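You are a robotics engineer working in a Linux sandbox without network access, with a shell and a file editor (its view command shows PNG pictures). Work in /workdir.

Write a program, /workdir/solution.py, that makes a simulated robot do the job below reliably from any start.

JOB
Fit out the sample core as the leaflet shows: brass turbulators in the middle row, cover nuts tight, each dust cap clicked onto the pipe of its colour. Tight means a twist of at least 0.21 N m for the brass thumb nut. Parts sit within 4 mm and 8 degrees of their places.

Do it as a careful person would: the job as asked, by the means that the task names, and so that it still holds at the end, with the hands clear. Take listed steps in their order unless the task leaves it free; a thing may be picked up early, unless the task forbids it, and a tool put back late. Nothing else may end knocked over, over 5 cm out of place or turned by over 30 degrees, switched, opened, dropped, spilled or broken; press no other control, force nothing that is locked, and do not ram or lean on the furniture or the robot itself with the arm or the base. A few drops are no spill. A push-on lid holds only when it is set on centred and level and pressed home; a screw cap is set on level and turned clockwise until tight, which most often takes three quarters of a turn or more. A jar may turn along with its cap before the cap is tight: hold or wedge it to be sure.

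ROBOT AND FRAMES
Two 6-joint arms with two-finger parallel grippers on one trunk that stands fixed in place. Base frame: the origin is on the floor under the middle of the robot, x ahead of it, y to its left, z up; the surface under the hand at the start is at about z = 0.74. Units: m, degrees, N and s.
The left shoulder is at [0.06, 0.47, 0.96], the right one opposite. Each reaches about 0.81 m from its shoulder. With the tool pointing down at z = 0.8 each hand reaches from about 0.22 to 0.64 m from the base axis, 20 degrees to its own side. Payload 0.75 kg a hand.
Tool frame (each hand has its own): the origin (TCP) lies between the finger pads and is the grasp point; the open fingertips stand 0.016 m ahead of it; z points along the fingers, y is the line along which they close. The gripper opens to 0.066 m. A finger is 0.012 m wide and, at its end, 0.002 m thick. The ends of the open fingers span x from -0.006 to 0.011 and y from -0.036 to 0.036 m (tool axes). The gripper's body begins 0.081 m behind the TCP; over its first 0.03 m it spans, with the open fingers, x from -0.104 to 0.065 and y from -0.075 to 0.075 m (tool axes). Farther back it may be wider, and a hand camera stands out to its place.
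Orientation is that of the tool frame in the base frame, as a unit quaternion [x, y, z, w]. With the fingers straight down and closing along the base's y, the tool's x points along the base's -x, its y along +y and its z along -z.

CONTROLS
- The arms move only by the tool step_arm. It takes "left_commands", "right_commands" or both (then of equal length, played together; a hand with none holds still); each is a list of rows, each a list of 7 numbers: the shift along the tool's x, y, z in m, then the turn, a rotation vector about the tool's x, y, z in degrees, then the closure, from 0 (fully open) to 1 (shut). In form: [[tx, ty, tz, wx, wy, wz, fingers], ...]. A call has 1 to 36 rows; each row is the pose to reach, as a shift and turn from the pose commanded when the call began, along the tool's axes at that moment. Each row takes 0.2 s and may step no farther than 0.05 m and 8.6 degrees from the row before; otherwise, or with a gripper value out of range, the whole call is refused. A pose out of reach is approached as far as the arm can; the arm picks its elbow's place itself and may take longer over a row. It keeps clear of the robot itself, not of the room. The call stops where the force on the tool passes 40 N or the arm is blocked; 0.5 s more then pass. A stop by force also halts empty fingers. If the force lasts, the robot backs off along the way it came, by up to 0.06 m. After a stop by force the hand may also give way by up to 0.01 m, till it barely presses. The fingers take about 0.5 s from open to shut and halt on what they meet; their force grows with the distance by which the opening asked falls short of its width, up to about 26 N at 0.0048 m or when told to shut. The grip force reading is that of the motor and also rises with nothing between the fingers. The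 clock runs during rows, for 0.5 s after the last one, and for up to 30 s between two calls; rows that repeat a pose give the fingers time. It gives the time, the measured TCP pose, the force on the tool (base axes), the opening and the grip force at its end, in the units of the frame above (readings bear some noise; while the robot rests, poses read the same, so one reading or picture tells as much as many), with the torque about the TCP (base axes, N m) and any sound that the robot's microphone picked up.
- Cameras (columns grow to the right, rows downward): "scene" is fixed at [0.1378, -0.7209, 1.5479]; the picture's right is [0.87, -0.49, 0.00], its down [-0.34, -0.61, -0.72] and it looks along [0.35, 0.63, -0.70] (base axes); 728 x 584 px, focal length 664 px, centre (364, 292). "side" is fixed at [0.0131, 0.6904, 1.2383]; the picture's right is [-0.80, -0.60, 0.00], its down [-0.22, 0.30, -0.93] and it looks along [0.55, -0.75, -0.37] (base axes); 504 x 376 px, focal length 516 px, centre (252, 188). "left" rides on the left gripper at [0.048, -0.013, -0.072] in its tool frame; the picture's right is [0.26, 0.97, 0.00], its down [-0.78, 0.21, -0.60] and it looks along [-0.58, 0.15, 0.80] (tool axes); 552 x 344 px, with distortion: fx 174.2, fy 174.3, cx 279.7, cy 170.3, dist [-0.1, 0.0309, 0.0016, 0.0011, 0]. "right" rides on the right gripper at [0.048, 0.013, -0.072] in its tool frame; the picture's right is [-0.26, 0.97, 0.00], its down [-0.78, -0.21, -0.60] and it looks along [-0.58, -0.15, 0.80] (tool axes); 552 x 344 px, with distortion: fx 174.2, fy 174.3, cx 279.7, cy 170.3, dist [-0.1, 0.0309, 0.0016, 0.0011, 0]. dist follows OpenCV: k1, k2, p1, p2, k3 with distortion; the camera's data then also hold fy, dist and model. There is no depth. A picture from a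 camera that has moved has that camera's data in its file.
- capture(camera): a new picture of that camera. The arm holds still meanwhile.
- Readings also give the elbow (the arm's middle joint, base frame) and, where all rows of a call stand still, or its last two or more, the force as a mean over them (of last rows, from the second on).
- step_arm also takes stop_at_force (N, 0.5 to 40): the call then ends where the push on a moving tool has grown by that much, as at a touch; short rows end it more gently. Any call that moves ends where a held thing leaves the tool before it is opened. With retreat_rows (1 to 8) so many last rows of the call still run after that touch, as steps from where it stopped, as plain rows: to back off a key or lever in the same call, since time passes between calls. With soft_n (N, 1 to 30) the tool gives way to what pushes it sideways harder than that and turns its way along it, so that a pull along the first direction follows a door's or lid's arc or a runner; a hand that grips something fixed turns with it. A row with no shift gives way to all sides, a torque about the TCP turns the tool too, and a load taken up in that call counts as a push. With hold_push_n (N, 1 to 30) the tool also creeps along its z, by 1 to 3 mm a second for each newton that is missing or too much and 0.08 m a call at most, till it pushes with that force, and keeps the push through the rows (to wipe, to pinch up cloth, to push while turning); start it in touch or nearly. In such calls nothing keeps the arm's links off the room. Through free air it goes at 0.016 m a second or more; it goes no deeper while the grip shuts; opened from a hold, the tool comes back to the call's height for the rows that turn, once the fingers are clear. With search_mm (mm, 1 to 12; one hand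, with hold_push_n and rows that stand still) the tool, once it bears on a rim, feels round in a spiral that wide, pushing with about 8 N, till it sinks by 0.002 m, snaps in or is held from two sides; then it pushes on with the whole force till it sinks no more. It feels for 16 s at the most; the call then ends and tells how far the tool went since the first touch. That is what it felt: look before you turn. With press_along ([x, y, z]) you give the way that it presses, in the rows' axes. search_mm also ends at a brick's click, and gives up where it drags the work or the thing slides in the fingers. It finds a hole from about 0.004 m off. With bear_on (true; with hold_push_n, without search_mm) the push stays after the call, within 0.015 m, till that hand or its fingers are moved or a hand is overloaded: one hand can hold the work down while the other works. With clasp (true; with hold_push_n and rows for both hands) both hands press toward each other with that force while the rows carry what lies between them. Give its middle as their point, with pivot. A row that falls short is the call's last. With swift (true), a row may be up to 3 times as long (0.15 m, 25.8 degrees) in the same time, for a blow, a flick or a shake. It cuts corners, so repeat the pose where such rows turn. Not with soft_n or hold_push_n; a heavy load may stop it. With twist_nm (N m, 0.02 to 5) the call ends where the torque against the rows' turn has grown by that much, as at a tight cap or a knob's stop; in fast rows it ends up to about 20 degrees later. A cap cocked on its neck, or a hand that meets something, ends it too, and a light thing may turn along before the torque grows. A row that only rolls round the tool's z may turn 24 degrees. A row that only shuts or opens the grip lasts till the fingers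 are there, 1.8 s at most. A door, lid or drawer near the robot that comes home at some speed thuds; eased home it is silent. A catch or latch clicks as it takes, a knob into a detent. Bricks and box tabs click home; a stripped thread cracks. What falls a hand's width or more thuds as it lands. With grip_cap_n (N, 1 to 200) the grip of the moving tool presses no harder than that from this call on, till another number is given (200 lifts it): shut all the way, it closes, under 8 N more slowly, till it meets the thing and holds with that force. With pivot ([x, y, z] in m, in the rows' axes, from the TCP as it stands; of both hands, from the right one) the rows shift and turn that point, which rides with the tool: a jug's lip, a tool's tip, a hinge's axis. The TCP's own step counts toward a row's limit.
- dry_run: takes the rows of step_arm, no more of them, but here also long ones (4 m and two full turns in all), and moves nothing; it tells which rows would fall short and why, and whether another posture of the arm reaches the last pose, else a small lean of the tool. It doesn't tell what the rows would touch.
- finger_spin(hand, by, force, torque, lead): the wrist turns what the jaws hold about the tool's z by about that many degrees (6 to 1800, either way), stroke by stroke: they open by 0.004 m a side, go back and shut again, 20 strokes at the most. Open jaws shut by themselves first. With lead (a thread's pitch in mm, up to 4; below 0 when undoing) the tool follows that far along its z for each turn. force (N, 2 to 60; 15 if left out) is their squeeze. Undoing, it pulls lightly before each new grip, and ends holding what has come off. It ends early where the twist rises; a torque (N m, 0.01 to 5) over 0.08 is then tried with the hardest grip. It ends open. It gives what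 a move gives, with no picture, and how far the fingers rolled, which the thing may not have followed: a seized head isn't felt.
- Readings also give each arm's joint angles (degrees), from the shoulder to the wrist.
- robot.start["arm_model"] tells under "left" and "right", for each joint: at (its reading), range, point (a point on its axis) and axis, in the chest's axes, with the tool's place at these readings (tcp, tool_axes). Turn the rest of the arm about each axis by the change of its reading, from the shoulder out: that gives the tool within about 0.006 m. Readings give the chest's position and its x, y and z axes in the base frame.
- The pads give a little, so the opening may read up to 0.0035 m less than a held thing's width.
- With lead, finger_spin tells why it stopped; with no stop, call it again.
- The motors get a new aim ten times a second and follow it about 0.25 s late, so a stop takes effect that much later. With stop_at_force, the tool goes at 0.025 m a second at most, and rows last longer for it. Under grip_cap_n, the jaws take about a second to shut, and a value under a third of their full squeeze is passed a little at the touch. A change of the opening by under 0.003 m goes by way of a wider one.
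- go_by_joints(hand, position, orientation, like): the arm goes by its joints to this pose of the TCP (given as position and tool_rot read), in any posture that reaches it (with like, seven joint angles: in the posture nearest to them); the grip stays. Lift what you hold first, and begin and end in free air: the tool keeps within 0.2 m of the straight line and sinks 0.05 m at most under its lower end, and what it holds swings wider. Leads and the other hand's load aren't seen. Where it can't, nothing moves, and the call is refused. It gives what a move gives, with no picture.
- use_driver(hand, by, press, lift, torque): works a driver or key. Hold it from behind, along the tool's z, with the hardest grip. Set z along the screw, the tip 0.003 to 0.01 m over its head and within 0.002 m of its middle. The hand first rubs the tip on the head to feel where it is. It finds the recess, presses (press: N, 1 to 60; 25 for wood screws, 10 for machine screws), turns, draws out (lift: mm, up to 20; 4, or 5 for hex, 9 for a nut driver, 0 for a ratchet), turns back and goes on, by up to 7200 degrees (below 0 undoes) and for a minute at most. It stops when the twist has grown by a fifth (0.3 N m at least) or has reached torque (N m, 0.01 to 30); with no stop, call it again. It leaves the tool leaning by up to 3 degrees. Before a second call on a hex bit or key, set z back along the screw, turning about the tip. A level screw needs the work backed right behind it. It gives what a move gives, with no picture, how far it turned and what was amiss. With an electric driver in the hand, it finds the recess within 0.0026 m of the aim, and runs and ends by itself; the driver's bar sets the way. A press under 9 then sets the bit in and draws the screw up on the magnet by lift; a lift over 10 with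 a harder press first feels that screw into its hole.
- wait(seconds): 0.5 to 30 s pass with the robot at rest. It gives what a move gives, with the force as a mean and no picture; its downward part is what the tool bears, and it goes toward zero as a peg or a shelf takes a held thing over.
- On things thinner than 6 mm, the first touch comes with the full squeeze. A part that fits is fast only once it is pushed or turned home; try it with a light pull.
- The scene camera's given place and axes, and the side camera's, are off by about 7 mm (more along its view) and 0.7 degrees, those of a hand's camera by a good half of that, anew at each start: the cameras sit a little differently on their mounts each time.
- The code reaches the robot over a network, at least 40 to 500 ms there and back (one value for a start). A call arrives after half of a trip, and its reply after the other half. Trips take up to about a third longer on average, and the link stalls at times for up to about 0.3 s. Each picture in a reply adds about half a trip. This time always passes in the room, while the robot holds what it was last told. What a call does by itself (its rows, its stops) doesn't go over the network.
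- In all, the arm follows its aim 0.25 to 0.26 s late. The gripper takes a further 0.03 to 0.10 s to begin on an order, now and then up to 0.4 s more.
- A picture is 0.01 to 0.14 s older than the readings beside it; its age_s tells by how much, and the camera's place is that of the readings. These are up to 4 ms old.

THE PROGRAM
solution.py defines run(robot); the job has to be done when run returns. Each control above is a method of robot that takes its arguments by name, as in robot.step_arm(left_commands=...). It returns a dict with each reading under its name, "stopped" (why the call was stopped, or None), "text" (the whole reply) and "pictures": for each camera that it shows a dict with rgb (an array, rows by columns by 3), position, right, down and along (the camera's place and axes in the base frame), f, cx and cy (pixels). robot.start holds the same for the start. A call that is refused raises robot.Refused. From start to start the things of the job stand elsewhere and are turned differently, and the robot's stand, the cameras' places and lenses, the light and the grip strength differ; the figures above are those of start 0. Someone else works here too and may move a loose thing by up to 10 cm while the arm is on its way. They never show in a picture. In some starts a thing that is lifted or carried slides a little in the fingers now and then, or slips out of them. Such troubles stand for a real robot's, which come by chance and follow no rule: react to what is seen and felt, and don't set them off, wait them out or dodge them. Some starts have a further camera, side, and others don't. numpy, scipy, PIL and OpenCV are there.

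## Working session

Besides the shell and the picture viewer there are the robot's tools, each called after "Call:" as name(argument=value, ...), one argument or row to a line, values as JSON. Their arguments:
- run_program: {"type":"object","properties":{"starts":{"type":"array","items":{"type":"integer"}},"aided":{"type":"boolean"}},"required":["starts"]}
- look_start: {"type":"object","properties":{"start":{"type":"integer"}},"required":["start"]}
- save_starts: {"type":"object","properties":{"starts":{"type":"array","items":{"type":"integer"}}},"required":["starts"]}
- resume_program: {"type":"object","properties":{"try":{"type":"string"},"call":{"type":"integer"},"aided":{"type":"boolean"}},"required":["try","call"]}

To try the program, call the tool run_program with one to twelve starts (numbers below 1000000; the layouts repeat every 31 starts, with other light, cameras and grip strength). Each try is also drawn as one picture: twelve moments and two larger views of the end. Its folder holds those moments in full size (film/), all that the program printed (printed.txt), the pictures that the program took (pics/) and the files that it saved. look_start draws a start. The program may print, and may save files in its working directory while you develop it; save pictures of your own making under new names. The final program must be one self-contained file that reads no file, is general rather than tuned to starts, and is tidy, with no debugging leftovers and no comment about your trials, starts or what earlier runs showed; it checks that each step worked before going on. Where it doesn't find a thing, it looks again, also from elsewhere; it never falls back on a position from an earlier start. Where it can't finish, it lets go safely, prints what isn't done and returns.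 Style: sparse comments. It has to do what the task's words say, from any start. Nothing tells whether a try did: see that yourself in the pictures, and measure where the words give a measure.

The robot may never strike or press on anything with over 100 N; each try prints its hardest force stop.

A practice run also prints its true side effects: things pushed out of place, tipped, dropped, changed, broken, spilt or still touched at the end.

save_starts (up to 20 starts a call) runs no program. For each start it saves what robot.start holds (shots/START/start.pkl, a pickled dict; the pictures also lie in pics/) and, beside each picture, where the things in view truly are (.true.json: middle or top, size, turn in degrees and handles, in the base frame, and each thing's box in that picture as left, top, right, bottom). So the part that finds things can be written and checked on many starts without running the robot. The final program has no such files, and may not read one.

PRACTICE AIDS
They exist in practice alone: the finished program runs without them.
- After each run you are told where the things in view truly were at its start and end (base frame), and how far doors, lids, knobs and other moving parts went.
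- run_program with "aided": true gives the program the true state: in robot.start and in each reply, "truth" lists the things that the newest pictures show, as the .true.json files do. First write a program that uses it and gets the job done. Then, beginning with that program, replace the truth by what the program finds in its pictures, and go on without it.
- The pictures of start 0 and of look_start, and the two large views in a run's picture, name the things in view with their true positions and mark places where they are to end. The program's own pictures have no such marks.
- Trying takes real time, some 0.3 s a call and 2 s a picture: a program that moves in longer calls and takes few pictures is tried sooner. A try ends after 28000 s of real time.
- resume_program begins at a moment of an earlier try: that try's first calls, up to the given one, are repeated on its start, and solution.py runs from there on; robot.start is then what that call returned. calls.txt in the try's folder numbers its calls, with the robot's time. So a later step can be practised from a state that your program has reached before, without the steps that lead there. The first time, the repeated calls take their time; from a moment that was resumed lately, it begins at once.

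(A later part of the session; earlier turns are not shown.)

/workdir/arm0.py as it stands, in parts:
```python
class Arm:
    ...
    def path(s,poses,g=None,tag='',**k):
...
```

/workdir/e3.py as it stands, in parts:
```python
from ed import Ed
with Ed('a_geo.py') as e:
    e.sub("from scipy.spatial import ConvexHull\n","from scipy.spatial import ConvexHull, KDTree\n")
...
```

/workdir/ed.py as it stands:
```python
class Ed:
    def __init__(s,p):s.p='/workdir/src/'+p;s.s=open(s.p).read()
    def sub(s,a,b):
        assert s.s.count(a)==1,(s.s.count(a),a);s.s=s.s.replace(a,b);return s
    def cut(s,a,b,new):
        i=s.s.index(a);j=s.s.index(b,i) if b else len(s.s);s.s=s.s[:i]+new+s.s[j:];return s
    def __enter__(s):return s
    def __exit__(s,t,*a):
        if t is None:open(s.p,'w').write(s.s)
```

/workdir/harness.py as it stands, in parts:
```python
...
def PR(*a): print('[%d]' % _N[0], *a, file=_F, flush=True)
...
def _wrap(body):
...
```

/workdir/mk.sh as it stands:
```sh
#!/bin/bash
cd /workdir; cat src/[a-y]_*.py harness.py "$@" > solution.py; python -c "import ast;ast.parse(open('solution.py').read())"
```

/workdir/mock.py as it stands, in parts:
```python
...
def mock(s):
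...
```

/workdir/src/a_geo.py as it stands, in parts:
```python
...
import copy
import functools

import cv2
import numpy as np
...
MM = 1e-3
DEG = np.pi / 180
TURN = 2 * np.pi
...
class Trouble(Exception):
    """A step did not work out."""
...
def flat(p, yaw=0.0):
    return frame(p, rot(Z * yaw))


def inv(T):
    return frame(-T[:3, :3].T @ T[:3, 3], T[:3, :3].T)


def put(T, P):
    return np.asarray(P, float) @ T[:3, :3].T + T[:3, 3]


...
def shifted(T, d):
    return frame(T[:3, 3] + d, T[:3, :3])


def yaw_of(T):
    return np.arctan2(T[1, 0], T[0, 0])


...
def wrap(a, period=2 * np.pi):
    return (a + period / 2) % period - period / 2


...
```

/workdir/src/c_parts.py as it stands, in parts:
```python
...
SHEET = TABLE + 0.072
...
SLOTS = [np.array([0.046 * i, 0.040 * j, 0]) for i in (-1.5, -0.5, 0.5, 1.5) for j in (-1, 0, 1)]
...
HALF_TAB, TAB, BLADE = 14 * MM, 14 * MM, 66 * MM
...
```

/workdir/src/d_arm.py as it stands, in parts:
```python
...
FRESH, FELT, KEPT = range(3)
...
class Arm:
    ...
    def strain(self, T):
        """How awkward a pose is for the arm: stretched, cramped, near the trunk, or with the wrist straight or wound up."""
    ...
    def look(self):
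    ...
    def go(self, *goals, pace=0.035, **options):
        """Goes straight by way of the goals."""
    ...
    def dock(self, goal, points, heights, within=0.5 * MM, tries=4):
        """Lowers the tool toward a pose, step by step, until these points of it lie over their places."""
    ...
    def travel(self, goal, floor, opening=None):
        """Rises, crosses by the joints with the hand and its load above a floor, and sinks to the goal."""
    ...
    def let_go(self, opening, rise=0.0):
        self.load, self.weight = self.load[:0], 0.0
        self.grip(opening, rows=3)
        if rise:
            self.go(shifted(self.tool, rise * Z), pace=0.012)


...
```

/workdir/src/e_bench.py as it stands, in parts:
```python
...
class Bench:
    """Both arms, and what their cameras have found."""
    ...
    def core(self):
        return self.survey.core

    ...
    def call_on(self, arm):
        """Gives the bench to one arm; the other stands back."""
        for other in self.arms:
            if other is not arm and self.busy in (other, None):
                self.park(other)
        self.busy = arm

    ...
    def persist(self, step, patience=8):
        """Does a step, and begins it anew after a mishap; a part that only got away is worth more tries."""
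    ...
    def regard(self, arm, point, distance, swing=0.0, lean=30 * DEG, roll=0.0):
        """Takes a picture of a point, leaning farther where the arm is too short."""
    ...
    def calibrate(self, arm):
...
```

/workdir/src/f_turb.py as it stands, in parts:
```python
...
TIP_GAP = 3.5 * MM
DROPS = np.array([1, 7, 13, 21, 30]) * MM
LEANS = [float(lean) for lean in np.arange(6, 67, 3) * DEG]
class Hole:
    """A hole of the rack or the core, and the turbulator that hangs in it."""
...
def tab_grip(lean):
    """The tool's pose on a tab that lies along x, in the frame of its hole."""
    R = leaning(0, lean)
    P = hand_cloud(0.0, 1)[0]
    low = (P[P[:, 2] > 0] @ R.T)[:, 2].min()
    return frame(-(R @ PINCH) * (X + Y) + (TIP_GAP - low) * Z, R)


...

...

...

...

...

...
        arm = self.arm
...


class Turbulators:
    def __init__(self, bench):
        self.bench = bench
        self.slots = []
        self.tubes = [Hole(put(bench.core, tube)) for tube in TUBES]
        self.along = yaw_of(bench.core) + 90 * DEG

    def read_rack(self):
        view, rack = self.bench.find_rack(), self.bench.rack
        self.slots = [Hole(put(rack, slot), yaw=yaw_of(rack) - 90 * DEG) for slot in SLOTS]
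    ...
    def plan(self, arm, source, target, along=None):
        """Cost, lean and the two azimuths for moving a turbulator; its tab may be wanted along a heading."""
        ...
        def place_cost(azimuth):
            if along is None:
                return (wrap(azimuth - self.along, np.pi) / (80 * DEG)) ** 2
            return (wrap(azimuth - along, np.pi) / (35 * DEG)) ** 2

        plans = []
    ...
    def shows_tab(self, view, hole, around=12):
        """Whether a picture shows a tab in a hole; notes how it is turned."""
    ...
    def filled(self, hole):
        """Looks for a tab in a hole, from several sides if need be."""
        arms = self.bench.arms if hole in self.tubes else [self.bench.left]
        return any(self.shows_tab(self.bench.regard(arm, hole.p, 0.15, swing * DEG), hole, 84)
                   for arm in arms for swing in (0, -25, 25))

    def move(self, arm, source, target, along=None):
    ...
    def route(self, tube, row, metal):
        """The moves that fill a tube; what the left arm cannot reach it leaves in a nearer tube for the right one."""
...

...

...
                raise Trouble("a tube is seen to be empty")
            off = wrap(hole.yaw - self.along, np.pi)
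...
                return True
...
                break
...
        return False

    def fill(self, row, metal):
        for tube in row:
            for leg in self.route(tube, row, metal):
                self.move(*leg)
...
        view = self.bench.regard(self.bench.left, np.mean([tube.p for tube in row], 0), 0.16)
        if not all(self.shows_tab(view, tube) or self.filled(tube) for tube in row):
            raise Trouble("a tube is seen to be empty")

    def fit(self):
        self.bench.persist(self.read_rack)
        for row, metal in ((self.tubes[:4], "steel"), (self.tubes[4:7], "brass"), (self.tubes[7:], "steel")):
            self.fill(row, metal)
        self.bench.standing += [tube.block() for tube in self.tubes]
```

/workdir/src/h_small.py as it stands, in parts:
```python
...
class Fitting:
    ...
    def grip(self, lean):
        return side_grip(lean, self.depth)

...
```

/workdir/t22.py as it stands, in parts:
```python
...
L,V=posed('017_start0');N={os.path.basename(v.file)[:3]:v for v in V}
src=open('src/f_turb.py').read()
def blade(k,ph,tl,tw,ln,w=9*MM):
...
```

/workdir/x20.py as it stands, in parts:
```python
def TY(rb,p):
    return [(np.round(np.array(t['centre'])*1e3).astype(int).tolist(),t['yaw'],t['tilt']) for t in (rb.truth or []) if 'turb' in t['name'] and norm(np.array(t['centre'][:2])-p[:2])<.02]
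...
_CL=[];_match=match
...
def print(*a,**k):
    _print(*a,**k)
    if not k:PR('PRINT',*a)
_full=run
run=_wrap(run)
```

```bash
cd /workdir && cat > e4.py <<'E'
from ed import Ed
with Ed('f_turb.py') as e:
    e.sub('''class Turbulators:
    def __init__(self, bench):''','''class Nudge:
    """A push that turns a hanging tab along its row: a fingertip swings the end that sticks out toward the robot."""

    RADIUS, SHORT = 9.5 * MM, 3 * MM

    def __init__(self, row, off, slack, arm, skew, lean, rise):
        self.row, self.slack, self.arm, self.skew, self.way = row, slack, arm, skew, (arm, skew, lean, rise)
        self.askew = skew - arm.sign * off
        self.opening = 9 * MM + (off * arm.sign < 0) * (HALF_TAB + self.RADIUS) * abs(np.sin(self.askew))
        self.wide = self.opening + 2 * self.SHORT / np.cos(skew)
        self.edge = np.array([-2 * MM, -arm.sign * self.opening / 2, 15.4 * MM])
        T = row @ flat(rise * Z, arm.sign * (skew - TURN / 4)) @ tab_grip(lean)
        self.path = [shifted(T, (put(row @ flat(0, t * off), (slack - t * 3.5 * MM, np.sign(off) * self.RADIUS, 0))
                                 - put(T, self.edge)) * (X + Y)) for t in np.linspace(1, 0, 4)]
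        self.cost = (skew / (40 * DEG)) ** 2 + (lean / (50 * DEG)) ** 2 + rise / (3 * MM)
        self.cost += max(map(arm.strain, self.path[::3])) if -25 * DEG < self.askew < 75 * DEG else np.inf

    def crowding(self, blocks):
        return max(self.arm.crowding(T, self.wide, blocks) for T in self.path[::3])

    def give(self, floor):
        """The arm does most of the push; the closing finger, which is more exact, does the rest."""
        arm = self.arm
        arm.travel(shifted(self.path[0], 0.024 * Z), floor, self.wide)
        arm.dock(self.path[0], [self.edge], np.array([14, 6, 0]) * MM, MM, 0)
        arm.go(*self.path[1:], pace=0.003, hold=1, lag=FELT)
        arm.dock(self.path[-1], [self.edge], [0.0], 0.8 * MM, 1)
        short = self.slack - put(inv(self.row) @ arm.tool, self.edge)[0]
        self.dbg(short)
        arm.grip(np.clip(self.opening - 2 * short / np.cos(self.skew), self.opening - 4 * MM, self.wide), rows=3)
        self.dbg(short)
        arm.let_go(self.wide, 0.028)


class Turbulators:
    def __init__(self, bench):''')
    e.sub('''    def fill(self, row, metal):
        for tube in row:
            for leg in self.route(tube, row, metal):
                self.move(*leg)
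''','''    def plan_nudge(self, hole, off, slack, last):
        row, blocks, best = flat(hole.p, yaw_of(self.bench.core)), self.blocks(hole.p, hole), (np.inf, None)
        nudges = [Nudge(row, off, slack, arm, skew, lean, rise) for arm in self.bench.arms
                  for skew in np.arange(0, 61, 5) * DEG for lean in LEANS for rise in np.array([0, 3, 5]) * MM]
        for nudge in nudges:
            nudge.cost += 3 * (nudge.arm is not self.bench.busy) + 2 * (nudge.way != last)
        for nudge in sorted(nudges, key=lambda nudge: nudge.cost):
            if nudge.cost < best[0]:
                best = min(best, (nudge.cost + nudge.crowding(blocks), nudge), key=lambda option: option[0])
        return best[1]

    def square(self, hole):
        """Nudges a tab until a picture shows it along its row; False if that fails."""
        slack, pushed, way = 0.0, 0.0, None
        for _ in range(9):
            if not (self.shows_tab(self.bench.busy.look(), hole, 24) or self.filled(hole)):
                raise Trouble("a tube is seen to be empty")
            off = wrap(hole.yaw - self.along, np.pi)
            self.dbg(hole, off, slack)
            if abs(off) < 3.5 * DEG:
                return True
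            slack += np.clip(pushed * off * Nudge.RADIUS, -2 * MM, 2 * MM)
            nudge = self.plan_nudge(hole, off, slack, way)
            if nudge is None:
                break
            self.bench.call_on(nudge.arm)
            nudge.give(self.bench.floor if way is None or way != nudge.way else SHEET + 0.02)
            pushed, way, hole.yaw = np.sign(off), nudge.way, self.along
        return False

    def fill(self, row, metal):
        for tube in row:
            for leg in self.route(tube, row, metal):
                self.move(*leg)
            self.bench.persist(functools.partial(self.square, tube))
''')
E
python e4.py && cat > x26.py <<'E'
def _tdbg(s,hole,off,slack):
    _LOG[-1].update(hole=hole.p,yaw=hole.yaw,along=s.along)
    PR('SQUARE',s.tubes.index(hole),'off %.1f slack %.1f'%(off/DEG,slack/MM),'clear %.2f'%max(_CL[-3:]),'true',[('%.1f'%(wrap(t[1]*DEG-s.along+TURN/4*0,np.pi)/DEG),t[2],np.round(np.array(t[0][:2])-hole.p[:2]*1e3,1).tolist(),t[0][2]) for t in TY(s.bench.robot,hole.p)])
Turbulators.dbg=_tdbg
def _ndbg(s,short):
    PR('NUDGE',s.arm.side,'skew %.0f lean %.0f rise %.0f'%(s.way[1]/DEG,s.way[2]/DEG,s.way[3]/MM),'cost %.1f short %.1f'%(s.cost,short/MM),'edge',put(inv(s.row)@s.arm.tool,s.edge)*1e3,'op %.1f asked %.1f'%(s.arm.opening*1e3,(1-s.arm.closure)*66),'grip',s.arm.reply[s.arm.side+'_gripper_force'])
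Nudge.dbg=_ndbg
E
cat > x27.py <<'E'
def body(robot):
    B=Bench(robot)
    for a in B.arms[::-1]: B.calibrate(a)
    T=Turbulators(B);T.fit()
    for sw in (0,25):
        v=B.regard(B.left,B.core[:3,3],0.2,sw*DEG,20*DEG)
    PR('END','core %.1f'%(yaw_of(B.core)/DEG),[[(round(wrap(t[1]*DEG-T.along,np.pi)/DEG),t[2]) for t in TY(robot,h.p)] for h in T.tubes],'t',B.left.reply['time_s'])
run=_wrap(body)
E
tail -3 x20.py; sed -i 's/^run=_wrap(run)$/_full=run\nrun=_wrap(run)/' x20.py; ./mk.sh x12.py x20.py x26.py x27.py
cat > t97.py <<'E'
from mock import *
for s in map(int,sys.argv[1:]):
    B=mock(s);T=Turbulators(B);out=[];B.busy=B.left;t0=time.time()
    for n,tube in enumerate(T.tubes):
        o=''
        for off in (45,-6):
            if n==0:off=-off
            N=T.plan_nudge(tube,off*DEG,0.,None)
            o+='   none     ' if N is None else '%s%2.0f/%2.0f/%d(%3.0f)'%(N.arm.side[0],N.way[1]/DEG,N.way[2]/DEG,round(N.way[3]/MM),N.cost+N.crowding(T.blocks(tube.p,tube)))
        out.append(o);tube.metal='steel';tube.yaw=T.along
    print(s,'%.0fs'%(time.time()-t0),' '.join(out),flush=True)
E
(python t97.py 0 4 > v/o1.txt & python t97.py 8 24 > v/o2.txt; wait); cat v/o1.txt v/o2.txt
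```

```text
    _print(*a,**k)
    if not k:PR('PRINT',*a)
run=_wrap(run)
0 12s r50/12/0(  8)r30/21/0(  6) r20/36/0(  6)r 5/36/0( 10) r30/39/0(  6)l35/48/3(  7) r20/51/0(  6)l50/45/0(  5) l30/54/0(  6)r 5/15/0(  6) l50/45/0(  5)l55/48/0(  5)    none     r 5/39/0(  9) l25/54/0(  5)r20/21/0(  5) l25/48/0(  3)l25/51/0(  4) l25/39/0(  3)l40/42/0(  4) l25/36/0(  3)l55/33/0(  4)
4 11s r60/48/0( 15)r50/54/0( 12) l60/54/0( 10)   none      l50/42/5( 16)l35/60/5( 14) l60/45/0(  9)l50/48/0(  5) l40/54/0(  6)l60/54/0(  9) l45/48/0(  5)l55/48/0(  6)    none        none      l30/60/0(  4)l30/66/0(  6) l30/51/0(  4)l30/57/0(  4) l25/45/0(  3)l40/45/0(  4) l25/39/0(  3)l55/33/0(  4)
8 13s r60/33/0( 12)r50/36/0(  7) r30/48/3(  8)   none      r30/54/5( 10)   none      l60/48/0( 10)l50/48/0(  6) l55/63/3( 13)   none      l50/51/0(  6)l60/66/0(  8)    none     r10/45/5( 18) l30/57/0(  9)r15/27/0(  6) l25/57/0(  4)l30/54/0(  6) l25/48/0(  3)l30/51/0(  4) l25/39/0(  3)l50/42/0(  4)
24 14s r30/ 6/0(  6)r 5/12/0(  5) r10/21/0(  5)r 5/12/5(  7) r10/30/0(  5)r10/18/5(  8) r15/33/0(  6)l50/54/0(  8)    none     r 0/ 6/0(  5) l50/60/0( 10)r 5/ 6/5(  7)    none     r 5/12/5(  7)    none     r20/21/0(  5) l25/57/0(  8)r 5/ 6/5(  7) l25/51/0(  4)l35/51/0(  6) l25/45/0(  3)l50/45/0(  5)
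```

```bash
cd /workdir && cat > e4.py <<'E'
from ed import Ed
with Ed('f_turb.py') as e:
    e.cut('class Nudge:','class Turbulators:','''class Nudge:
    """A push that turns a hanging tab along its row: a fingertip's back swings the end that sticks out toward the robot."""

    RADIUS, SHORT = 9.5 * MM, 3 * MM

    def __init__(self, row, off, slack, arm, skew, lean, rise):
        self.row, self.slack, self.arm, self.skew, self.way = row, slack, arm, skew, (arm, skew, lean, rise)
        self.edge = np.array([-2 * MM, arm.sign * (self.SHORT / np.cos(skew) + 2.5 * MM), 15.4 * MM])
        T = row @ flat(rise * Z, arm.sign * (skew - TURN / 4)) @ tab_grip(lean)
        self.path = [shifted(T, (put(row @ flat(0, t * off), (slack - t * 3.5 * MM, np.sign(off) * self.RADIUS, 0))
                                 - put(T, self.edge)) * (X + Y)) for t in np.linspace(1, 0, 4)]
        clear = -15 * DEG < skew - arm.sign * off < 75 * DEG and (arm.sign * off > 0 or skew > 27 * DEG)
        self.cost = (skew / (40 * DEG)) ** 2 + (lean / (50 * DEG)) ** 2 + rise / (3 * MM)
        self.cost += max(map(arm.strain, self.path[::3])) if clear else np.inf

    def crowding(self, blocks):
        return max(self.arm.crowding(T, opening, blocks) for T, opening in zip(self.path[::3], (0.0, 8 * MM)))

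    def give(self, floor):
        """The arm does most of the push; the opening fingers, which are more exact, do the rest."""
        arm = self.arm
        arm.travel(shifted(self.path[0], 0.024 * Z), floor, 0.0)
        arm.dock(self.path[0], [self.edge], np.array([14, 6, 0]) * MM, MM, 0)
        arm.go(*self.path[1:], pace=0.003, hold=1, lag=FELT)
        arm.dock(self.path[-1], [self.edge], [0.0], 0.8 * MM, 1)
        short = self.SHORT + self.slack - put(inv(self.row) @ arm.tool, self.edge)[0]
        self.dbg(short)
        arm.grip(np.clip(2 * short / np.cos(self.skew), 3.5 * MM, 16 * MM), rows=3)
        self.dbg(short)
        arm.let_go(0.0, 0.028)


''')
E
python e4.py; sed -i 's/for off in (45,-6):/for off in (54 if n==6 else 40,5,-6):/' t97.py
(python t97.py 0 4 1 30 > v/o1.txt & python t97.py 8 24 20 15 > v/o2.txt; wait); cat v/o1.txt v/o2.txt
```

```text
0 13s r40/ 9/0(  9)r 0/51/3(  8)r30/21/0(  6) r30/27/0(  6)r30/27/0(  6)r45/24/0(  7) r30/36/0(  6)r30/36/0(  6)l55/51/0(  6) r35/42/0(  7)r35/42/0(  7)r50/39/0(  7) l30/51/0(  5)l25/54/0(  5)r10/12/0(  6) l35/45/0(  4)l35/45/0(  4)l30/51/0(  4) l50/39/0(  4)l50/39/0(  4)l40/42/0(  4) l30/51/0(  5)l20/60/0(  4)r 0/ 6/0(  5) l30/45/0(  3)l20/48/0(  3)l30/48/0(  4) l30/36/0(  3)l15/42/0(  3)l30/42/0(  3) l30/27/0(  3)l10/33/0(  3)l30/33/0(  3)
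4 13s    none        none        none      l45/54/0(  9)l45/54/0(  9)   none      l60/51/0( 10)l60/51/0( 10)l55/51/0(  8)    none        none        none      l40/54/0(  6)l40/54/0(  6)r50/48/0(  8) l35/54/0(  4)l35/54/0(  4)l35/54/0(  4) l50/42/0(  4)l50/42/0(  4)l40/48/0(  4) l30/57/0(  4)l30/57/0(  4)l30/66/0(  5) l30/48/0(  4)l25/51/0(  4)l30/54/0(  4) l30/42/0(  3)l20/48/0(  3)l30/45/0(  3) l30/33/0(  3)l20/39/0(  3)l30/39/0(  3)
1 13s l35/54/0(  8)l40/54/0(  8)l35/54/0(  5) l30/51/0(  4)l30/51/0(  4)l30/54/0(  4) l35/36/0(  5)l35/36/0(  5)l30/45/0(  4)    none     l 5/60/5( 10)l35/30/5(  8) l30/48/0(  3)l25/51/0(  3)l30/51/0(  4) l30/36/0(  3)l20/39/0(  3)l30/42/0(  3) l45/30/0(  4)l45/30/0(  4)l40/33/0(  3) l30/42/0(  3)l20/45/0(  3)l30/45/0(  4) l30/33/0(  3)l15/39/0(  3)l30/39/0(  3) l30/27/0(  3)l10/33/0(  3)l30/30/0(  3) l30/21/0(  3)l10/27/0(  2)l30/24/0(  3)
30 13s    none     r 0/51/3( 11)r35/27/0(  9) r35/39/0(  7)r35/42/0(  7)r45/33/0(  7) r35/45/0(  7)r40/45/0(  7)r50/42/0(  7) r35/54/0(  8)r40/51/0(  8)r50/48/0(  8) r35/27/0(  6)r40/30/0(  6)r45/24/0(  7) l35/51/0(  5)l35/51/0(  5)r50/30/0(  7) l50/45/0(  5)l50/45/0(  5)l40/48/0(  5) r30/18/0(  6)r30/18/0(  6)r 5/21/0(  5) l30/51/0(  4)l20/60/0(  4)l30/54/0(  6) l30/45/0(  3)l20/51/0(  3)l30/48/0(  4) l30/36/0(  3)l15/42/0(  3)l30/42/0(  3)
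8 13s    none     r 5/60/5( 14)r35/27/0( 11) r35/39/0(  7)r35/42/0(  7)r45/33/0(  8) r35/51/0(  8)r40/48/0(  7)r50/45/0(  7) r35/54/0( 10)r40/54/0(  9)r50/48/0(  9) r35/27/0(  7)r40/33/0(  6)r45/27/0(  7) l35/51/0(  5)l35/51/0(  5)r50/33/0(  7) l50/45/0(  5)l50/45/0(  5)l40/48/0(  4) r30/21/0(  6)r30/21/0(  6)r10/24/0(  5) l30/51/0(  4)l20/60/0(  4)l30/54/0(  6) l30/45/0(  3)l20/48/0(  3)l30/48/0(  4) l30/36/0(  3)l15/42/0(  3)l30/39/0(  3)
24 14s r30/ 6/0(  6)r40/ 6/0(  6)r30/ 6/0(  6) r30/12/0(  6)r30/12/0(  6)r45/18/0(  6) r30/18/0(  6)r30/18/0(  6)r45/18/0(  6) r30/24/0(  6)r30/24/0(  6)r45/21/0(  6) r30/ 6/0(  6)r30/ 6/0(  6)r 0/ 6/0(  5) r30/ 9/0(  6)r30/ 9/0(  6)r45/18/0(  6) l50/51/0(  6)l50/51/0(  6)r45/18/0(  6) r30/ 6/0(  6)r30/ 6/0(  6)r 0/ 6/0(  5) r30/ 6/0(  6)r30/ 6/0(  6)r45/18/0(  6) l30/48/0(  4)l15/60/0(  4)l30/51/0(  5) l30/42/0(  3)l15/48/0(  3)l30/45/0(  4)
20 13s l30/45/0(  3)l30/45/0(  3)l20/45/0(  3) l30/33/0(  3)l25/36/0(  3)l30/39/0(  3) l30/27/0(  3)l10/33/0(  3)l30/30/0(  3) l40/12/3(  7)l 0/51/3(  5)l30/21/0(  3) l30/30/0(  3)l10/36/0(  3)l30/33/0(  3) l30/24/0(  3)l10/27/0(  2)l30/27/0(  3) l45/24/0(  3)l10/12/0(  3)l30/18/0(  3) l30/27/0(  3)l10/33/0(  2)l30/30/0(  3) l30/21/0(  3)l 5/24/0(  2)l30/24/0(  3) l30/12/0(  3)l 5/15/0(  2)l30/15/0(  3) l30/ 6/0(  3)l 0/ 9/0(  2)l30/ 9/0(  3)
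15 13s    none     r 5/60/5( 15)l35/57/3( 11) l30/54/0(  5)l30/54/0(  5)l35/54/0(  6) l35/39/3(  7)l30/39/3(  7)l35/45/0(  5)    none     l 5/60/5( 11)l45/30/5( 11) l30/51/0(  4)l25/54/0(  4)l30/54/0(  5) l35/42/0(  4)l35/42/0(  4)l30/48/0(  4) l50/33/0(  4)l50/33/0(  4)l40/39/0(  4) l30/48/0(  4)l20/54/0(  3)l30/51/0(  4) l30/39/0(  3)l15/45/0(  3)l30/45/0(  3) l30/33/0(  3)l15/36/0(  3)l30/36/0(  3) l30/24/0(  3)l10/30/0(  2)l30/30/0(  3)
```

```bash
cd /workdir && cat > e4.py <<'E'
from ed import Ed
with Ed('a_geo.py') as e:
    e.sub('import functools\n','import functools\nimport itertools\n')
with Ed('f_turb.py') as e:
    e.cut('class Nudge:','class Turbulators:','''class Nudge:
    """A push that turns a hanging tab along its row: a fingertip's back swings the end that sticks out toward the robot.

    The hand points askew of the row; its fingers may gape to pass either side of a stud.
    """

    RADIUS, SHORT = 9.5 * MM, 3 * MM

    def __init__(self, row, off, slack, way):
        self.row, self.slack, self.way = row, slack, way
        self.arm, self.skew, self.gape, lean, rise = way
        sign, self.opening = self.arm.sign, self.gape + 2 * self.SHORT / np.cos(self.skew)
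        self.edge = np.array([-2 * MM, sign * (self.opening / 2 + 2.5 * MM), 15.4 * MM])
        T = row @ flat(rise * Z, sign * (self.skew - TURN / 4)) @ tab_grip(lean)
        self.path = [shifted(T, (put(row @ flat(0, t * off), (slack - t * 3.5 * MM, np.sign(off) * self.RADIUS, 0))
                                 - put(T, self.edge)) * (X + Y)) for t in np.linspace(1, 0, 4)]

    def effort(self, blocks):
        first, *_, last = self.path
        cost = max(self.arm.strain(first), self.arm.strain(last))
        return cost + max(self.arm.crowding(first, self.gape, blocks),
                          self.arm.crowding(last, self.opening, blocks)) if cost < np.inf else cost

    def give(self, floor):
        """The arm does most of the push; the opening fingers, which are more exact, do the rest."""
        arm = self.arm
        arm.travel(shifted(self.path[0], 0.024 * Z), floor, self.gape)
        arm.dock(self.path[0], [self.edge], np.array([14, 6, 0]) * MM, MM, 0)
        arm.go(*self.path[1:], pace=0.003, hold=1, lag=FELT)
        arm.dock(self.path[-1], [self.edge], [0.0], 0.8 * MM, 1)
        short = self.SHORT + self.slack - put(inv(self.row) @ arm.tool, self.edge)[0]
        self.dbg(short)
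        arm.grip(self.gape + np.clip(2 * short / np.cos(self.skew), 3.5 * MM, 16 * MM), rows=3)
        self.dbg(short)
        arm.let_go(self.gape, 0.028)


''')
    e.cut('    def plan_nudge(','    def square(','''    def plan_nudge(self, hole, off, slack, last):
        """The best push for a tab that is so far off its row, preferably made in the same way as the last one."""
        def drawback(way):
            arm, skew, gape, lean, rise = way
            if not -15 * DEG < skew - arm.sign * off < 75 * DEG or arm.sign * off < 0 and skew < 26 * DEG:
                return np.inf  # the finger's flank would meet the tab first
            return ((skew / (40 * DEG)) ** 2 + (lean / (50 * DEG)) ** 2 + rise / (3 * MM) + gape / 0.03
                    + 3 * (arm is not self.bench.busy) + 2 * (way != last))

        row, blocks, best = flat(hole.p, yaw_of(self.bench.core)), self.blocks(hole.p, hole), (np.inf, None)
        for way in sorted(itertools.product(self.bench.arms, np.arange(0, 61, 3) * DEG, (0.0, 0.026), LEANS,
                                            (0.0, 3 * MM, 5.5 * MM)), key=drawback):
            if drawback(way) >= best[0]:
                break
            nudge = Nudge(row, off, slack, way)
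            best = min(best, (drawback(way) + nudge.effort(blocks), nudge), key=lambda option: option[0])
        return best[1]

''')
E
python e4.py; cat > t97.py <<'E'
from mock import *
for s in map(int,sys.argv[1:]):
    B=mock(s);T=Turbulators(B);out=[];B.busy=B.left;t0=time.time()
    T.slots=[Hole(put(B.rack,sl),m or 'steel',yaw_of(B.rack)-90*DEG) for sl,m in zip(SLOTS,B.metals)]
    while sum(h.metal=='brass' for h in T.slots)<3:
        [h for h,m in zip(T.slots,B.metals) if m is None and h.metal=='steel'][0].metal='brass'
    for n,tube in enumerate(T.tubes[:8]):
        row=T.tubes[:4] if n<4 else T.tubes[4:7] if n<7 else T.tubes[7:];metal='brass' if 4<=n<7 else 'steel'
        for arm,a,b,*al in T.route(tube,row,metal):
            c,lean,f,sec=T.plan(arm,a,b,*al);b.metal,a.metal,b.yaw=a.metal,None,sec;B.busy=arm
        off0=wrap(tube.yaw-T.along,np.pi);o='%s%+3.0f:'%(arm.side[0].upper(),off0/DEG);way=None
        for off in (off0,6*DEG*arm.sign,-6*DEG*arm.sign):
            N=T.plan_nudge(tube,off,0.,way)
            if N is None:o+='  NONE        ';continue
            if way is None:way=N.way;B.busy=N.arm
            o+='      =       ' if N.way==way and off!=off0 else '%s%2.0f/%2.0f/%d%s(%3.0f)'%(N.arm.side[0],N.skew/DEG,N.way[3]/DEG,round(N.way[4]/MM),'g' if N.gape else ' ',N.effort(T.blocks(tube.p,tube)))
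        if 'NONE' in o or n in(0,3):out.append('%d %s'%(n,o))
        tube.yaw=T.along
    print(s,'%.0fs'%(time.time()-t0),' | '.join(out),flush=True)
E
export OMP_NUM_THREADS=1; (python t97.py 4 1 30 0 21 11 > v/o1.txt & python t97.py 8 10 15 24 20 7 > v/o2.txt; wait); cat v/o1.txt v/o2.txt
```

```text
4 77s 0 R-38:r24/66/0g(  6)      =         NONE         | 3 L+43:  NONE              =         NONE        
1 26s 0 L+33:l33/54/0 (  2)      =             =        | 3 L+50:  NONE              =       l42/30/6 (  3)
30 84s 0 R+77:  NONE              =       r42/24/0 (  3) | 3 L+35:l21/57/0g(  1)      =       r54/48/0 (  1)
0 52s 0 R +0:r27/21/0 (  0)r18/18/0g(  0)      =        | 3 L+33:l18/48/0g(  0)      =       r51/36/0 (  0)
21 61s 0 R-28:r18/36/0g(  0)      =       r33/30/6 (  2) | 3 L+43:r30/54/6 (  5)l24/45/0g(  0)r54/51/0 (  2)
11 29s 0 L+32:l21/51/0 (  0)      =       l27/51/0 (  0) | 3 L+34:l21/27/0g(  0)      =       l33/24/0 (  0)
8 87s 0 R+82:  NONE              =       r42/30/6 (  2) | 3 L+35:l21/48/0g(  3)      =       r51/48/0 (  1) | 4 R-75:  NONE              =             =       
10 56s 0 L+34:l42/54/0 (  5)      =       r24/48/0g(  0) | 3 L+41:  NONE              =       l42/30/6g(  5)
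15 58s 0 R-30:r18/45/0g(  0)      =       r42/30/6 (  4) | 3 L+47:  NONE              =       l42/30/6 (  5)
24 100s 0 R-35:r30/ 6/0 (  0)      =             =        | 3 L+33:l18/63/0g(  1)      =       r45/21/0 (  0)
20 33s 0 L+31:l21/45/0 (  0)      =       l27/48/0 (  0) | 3 L+34:l21/27/0g(  0)      =       l27/21/0 (  0)
7 63s 0 R +1:r33/24/0 (  0)r18/24/0g(  0)      =        | 3 L+35:l21/39/0g(  1)      =       r54/45/0 (  0)
```

```bash
cd /workdir && cat > e4.py <<'E'
from ed import Ed
with Ed('f_turb.py') as e:
    e.sub('''        self.path = [shifted(T, (put(row @ flat(0, t * off), (slack - t * 3.5 * MM, np.sign(off) * self.RADIUS, 0))
''','''        room = 2.5 * MM + (HALF_TAB - self.RADIUS) * np.tan(max(FLANK - self.skew + sign * off, 0))
        self.path = [shifted(T, (put(row @ flat(0, t * off), (slack - t * room, np.sign(off) * self.RADIUS, 0))
''')
    e.sub("DROPS = np","FLANK = 22 * DEG\nDROPS = np")
    e.sub("if not -15 * DEG < skew - arm.sign * off < 75 * DEG or arm.sign * off < 0 and skew < 26 * DEG:","if not -32 * DEG < skew - arm.sign * off < 75 * DEG or arm.sign * off < 0 and skew < FLANK + 4 * DEG:")
    e.sub('''            if along is None:
                return (wrap(azimuth - self.along, np.pi) / (80 * DEG)) ** 2
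            return (wrap(azimuth - along, np.pi) / (35 * DEG)) ** 2
''','''            off = wrap(azimuth - (self.along if along is None else along), np.pi) / DEG
            return (off / 80) ** 2 + (off / 46) ** 4 if along is None else (off / 35) ** 2
''')
E
python e4.py; export OMP_NUM_THREADS=1; (python t97.py 4 1 30 0 21 > v/o1.txt & python t97.py 8 10 15 24 3 > v/o2.txt; wait); cat v/o1.txt v/o2.txt
```

```text
4 84s 0 R-38:  NONE              =         NONE         | 3 L+38:l18/51/0g(  8)l30/48/0g(  1)  NONE        
1 29s 0 L+33:l33/54/0 (  2)      =             =        | 3 L+40:l15/39/0g(  2)      =       l36/30/6 (  3)
30 88s 0 R-23:r18/36/0g(  0)      =       r42/27/0 (  2) | 3 L+35:l18/57/0g(  3)      =       r54/48/0 (  1)
0 54s 0 R +0:r27/21/0 (  0)r18/18/0g(  0)      =        | 3 L+33:l15/51/0g(  1)      =       r51/36/0 (  0)
21 50s 0 R-18:r18/36/0g(  0)      =       r36/30/6 (  2) | 3 L+28:l18/51/0g(  0)      =       r54/51/0 (  2)
8 94s 0 R-23:r18/39/0g(  0)      =       r45/27/0 (  4) | 3 L+35:l18/51/3g(  3)l27/54/0g(  0)r51/48/0 (  1)
10 58s 0 L+34:l42/54/0 (  5)      =       r24/48/0g(  0) | 3 L+36:l15/54/0g(  1)      =       l45/33/6 (  6)
15 57s 0 R-30:r18/51/0g(  0)      =       r45/30/6 (  4) | 3 L+37:l15/51/0g(  1)      =       l36/30/6g(  5)
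24 97s 0 R-25:r33/ 6/0 (  0)      =             =        | 3 L+28:l18/63/0g(  1)      =       r45/21/0 (  0)
3 25s 0 L+28:l33/54/0 (  3)      =       r18/24/0g(  0) | 3 L+40:l15/39/0g(  1)      =       l36/30/6 (  2)
```

```bash
cd /workdir && sed -i "s|'skew %.0f lean %.0f rise %.0f'%(s.way\[1\]/DEG,s.way\[2\]/DEG,s.way\[3\]/MM),'cost %.1f short %.1f'%(s.cost,short/MM)|'skew %.0f gape %.0f lean %.0f rise %.0f'%(s.way[1]/DEG,s.way[2]/MM,s.way[3]/DEG,s.way[4]/MM),'short %.1f'%(short/MM)|" x26.py && ./mk.sh x12.py x20.py x26.py x27.py
```

```text
(no output)
```

Call:
run_program(
  starts=[11,0,1],
  aided=true,
)

```text
start 11: the program ran to its end; ended at 650 s after 423 calls; force stops 0; side effects: none; picture: runs/052_start11/film.png
truly, at the start (base frame, m): steel turbulator middle [0.423, 0.361, 0.786], turned -88.0 degrees; steel turbulator middle [0.438, 0.283, 0.786], turned -79.0 degrees; steel turbulator middle [0.469, 0.37, 0.786], turned -70.0 degrees; steel turbulator middle [0.476, 0.33, 0.786], turned -88.0 degrees; steel turbulator middle [0.521, 0.339, 0.786], turned -79.0 degrees; steel turbulator middle [0.529, 0.299, 0.786], turned -70.0 degrees; steel turbulator middle [0.559, 0.386, 0.786], turned -88.0 degrees; steel turbulator middle [0.566, 0.347, 0.786], turned -79.0 degrees; brass turbulator middle [0.431, 0.322, 0.786], turned -70.0 degrees; brass turbulator middle [0.483, 0.291, 0.786], turned -88.0 degrees; brass turbulator middle [0.514, 0.378, 0.786], turned -79.0 degrees; header gasket middle [0.462, -0.247, 0.757], turned -65.0 degrees; header cover middle [0.651, -0.244, 0.765], turned -93.0 degrees; brass thumb nut middle [0.411, 0.022, 0.747], turned -128.0 degrees; brass thumb nut middle [0.413, -0.085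, 0.747], turned -78.0 degrees; red dust cap middle [0.393, 0.091, 0.748], turned -63.0 degrees
truly, at the end (base frame, m): steel turbulator middle [0.567, -0.029, 0.788], turned -52.0 degrees; steel turbulator middle [0.569, 0.01, 0.788], turned -118.0 degrees; steel turbulator middle [0.468, 0.37, 0.786], turned -71.0 degrees; steel turbulator middle [0.569, 0.049, 0.788], turned -98.0 degrees; steel turbulator middle [0.521, 0.339, 0.786], turned -80.0 degrees; steel turbulator middle [0.528, 0.3, 0.786], turned -71.0 degrees; steel turbulator middle [0.559, 0.386, 0.786], turned -89.0 degrees; steel turbulator middle [0.566, 0.347, 0.786], turned -80.0 degrees; brass turbulator middle [0.43, 0.323, 0.786], turned -71.0 degrees; brass turbulator middle [0.483, 0.292, 0.786], turned -89.0 degrees; brass turbulator middle [0.514, 0.378, 0.786], turned -80.0 degrees; header gasket middle [0.462, -0.247, 0.757], turned -65.0 degrees; header cover middle [0.651, -0.244, 0.765], turned -93.0 degrees; brass thumb nut middle [0.411, 0.022, 0.747], turned -128.0 degrees; brass thumb nut middle [0.413, -0.085, 0.747], turned -78.0 degrees; red dust cap middle [0.393, 0.091, 0.748], turned -63.0 degrees
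Trying again: a tube is seen to be empty
Trying again: a tube is seen to be empty
<run_path>.Trouble: a tube is seen to be empty

start 0: the program ran to its end; ended at 599 s after 316 calls; force stops 0; side effects: none; picture: runs/052_start0/film.png
truly, at the start (base frame, m): steel turbulator middle [0.429, 0.25, 0.786], turned -86.0 degrees; steel turbulator middle [0.447, 0.172, 0.786], turned -77.0 degrees; steel turbulator middle [0.473, 0.261, 0.786], turned -68.0 degrees; steel turbulator middle [0.483, 0.222, 0.786], turned -86.0 degrees; steel turbulator middle [0.527, 0.232, 0.786], turned -77.0 degrees; steel turbulator middle [0.537, 0.194, 0.786], turned -68.0 degrees; steel turbulator middle [0.563, 0.282, 0.786], turned -86.0 degrees; steel turbulator middle [0.572, 0.243, 0.786], turned -77.0 degrees; brass turbulator middle [0.438, 0.211, 0.786], turned -68.0 degrees; brass turbulator middle [0.492, 0.183, 0.786], turned -86.0 degrees; brass turbulator middle [0.518, 0.271, 0.786], turned -77.0 degrees; header gasket middle [0.502, -0.328, 0.757], turned -75.0 degrees; header cover middle [0.675, -0.349, 0.765], turned -96.0 degrees; brass thumb nut middle [0.377, -0.04, 0.747], turned -120.0 degrees; brass thumb nut middle [0.282, -0.318, 0.747], turned -72.0 degrees; red dust cap middle [0.322, -0.043, 0.748], turned -20.0 degrees
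truly, at the end (base frame, m): steel turbulator middle [0.569, -0.051, 0.788], turned -97.0 degrees; steel turbulator middle [0.446, 0.173, 0.786], turned -77.0 degrees; steel turbulator middle [0.569, -0.089, 0.788], turned -112.0 degrees; steel turbulator middle [0.482, 0.222, 0.786], turned -86.0 degrees; steel turbulator middle [0.526, 0.232, 0.786], turned -77.0 degrees; steel turbulator middle [0.535, 0.193, 0.786], turned -68.0 degrees; steel turbulator middle [0.566, -0.127, 0.788], turned 89.0 degrees; steel turbulator middle [0.571, 0.243, 0.786], turned -77.0 degrees; brass turbulator middle [0.437, 0.212, 0.786], turned -68.0 degrees; brass turbulator middle [0.49, 0.183, 0.786], turned -86.0 degrees; brass turbulator middle [0.517, 0.271, 0.786], turned -77.0 degrees; header gasket middle [0.502, -0.328, 0.757], turned -75.0 degrees; header cover middle [0.675, -0.349, 0.765], turned -96.0 degrees; brass thumb nut middle [0.377, -0.04, 0.747], turned -120.0 degrees; brass thumb nut middle [0.282, -0.318, 0.747], turned -72.0 degrees; red dust cap middle [0.322, -0.043, 0.748], turned -20.0 degrees
Trying again: a tube is seen to be empty
Trying again: a tube is seen to be empty
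<run_path>.Trouble: a tube is seen to be empty

start 1: the program ran to its end; ended at 527 s after 350 calls; force stops 0; side effects: none; picture: runs/052_start1/film.png
truly, at the start (base frame, m): steel turbulator middle [0.524, 0.37, 0.786], turned -126.0 degrees; steel turbulator middle [0.488, 0.299, 0.786], turned -117.0 degrees; steel turbulator middle [0.565, 0.349, 0.786], turned -108.0 degrees; steel turbulator middle [0.547, 0.314, 0.786], turned -126.0 degrees; steel turbulator middle [0.588, 0.293, 0.786], turned -117.0 degrees; steel turbulator middle [0.569, 0.257, 0.786], turned -108.0 degrees; steel turbulator middle [0.647, 0.307, 0.786], turned -126.0 degrees; steel turbulator middle [0.629, 0.272, 0.786], turned -117.0 degrees; brass turbulator middle [0.506, 0.335, 0.786], turned -108.0 degrees; brass turbulator middle [0.528, 0.278, 0.786], turned -126.0 degrees; brass turbulator middle [0.606, 0.328, 0.786], turned -117.0 degrees; header gasket middle [0.491, -0.239, 0.757], turned -97.0 degrees; header cover middle [0.691, -0.302, 0.765], turned -101.0 degrees; brass thumb nut middle [0.435, 0.08, 0.747], turned -119.0 degrees; brass thumb nut middle [0.474, 0.023, 0.747], turned -140.0 degrees; red dust cap middle [0.388, -0.009, 0.748], turned -151.0 degrees
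truly, at the end (base frame, m): steel turbulator middle [0.524, 0.37, 0.786], turned -126.0 degrees; steel turbulator middle [0.619, -0.027, 0.788], turned 91.0 degrees; steel turbulator middle [0.565, 0.349, 0.786], turned -108.0 degrees; steel turbulator middle [0.547, 0.314, 0.786], turned -126.0 degrees; steel turbulator middle [0.619, 0.049, 0.788], turned 77.0 degrees; steel turbulator middle [0.619, 0.011, 0.788], turned 71.0 degrees; steel turbulator middle [0.647, 0.307, 0.786], turned -126.0 degrees; steel turbulator middle [0.629, 0.272, 0.786], turned -117.0 degrees; brass turbulator middle [0.506, 0.335, 0.786], turned -108.0 degrees; brass turbulator middle [0.528, 0.278, 0.786], turned -126.0 degrees; brass turbulator middle [0.606, 0.328, 0.786], turned -117.0 degrees; header gasket middle [0.491, -0.239, 0.757], turned -97.0 degrees; header cover middle [0.691, -0.302, 0.765], turned -101.0 degrees; brass thumb nut middle [0.435, 0.08, 0.747], turned -119.0 degrees; brass thumb nut middle [0.474, 0.023, 0.747], turned -140.0 degrees; red dust cap middle [0.388, -0.009, 0.748], turned -151.0 degrees
Trying again: a tube is seen to be empty
Trying again: a tube is seen to be empty
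<run_path>.Trouble: a tube is seen to be empty
```

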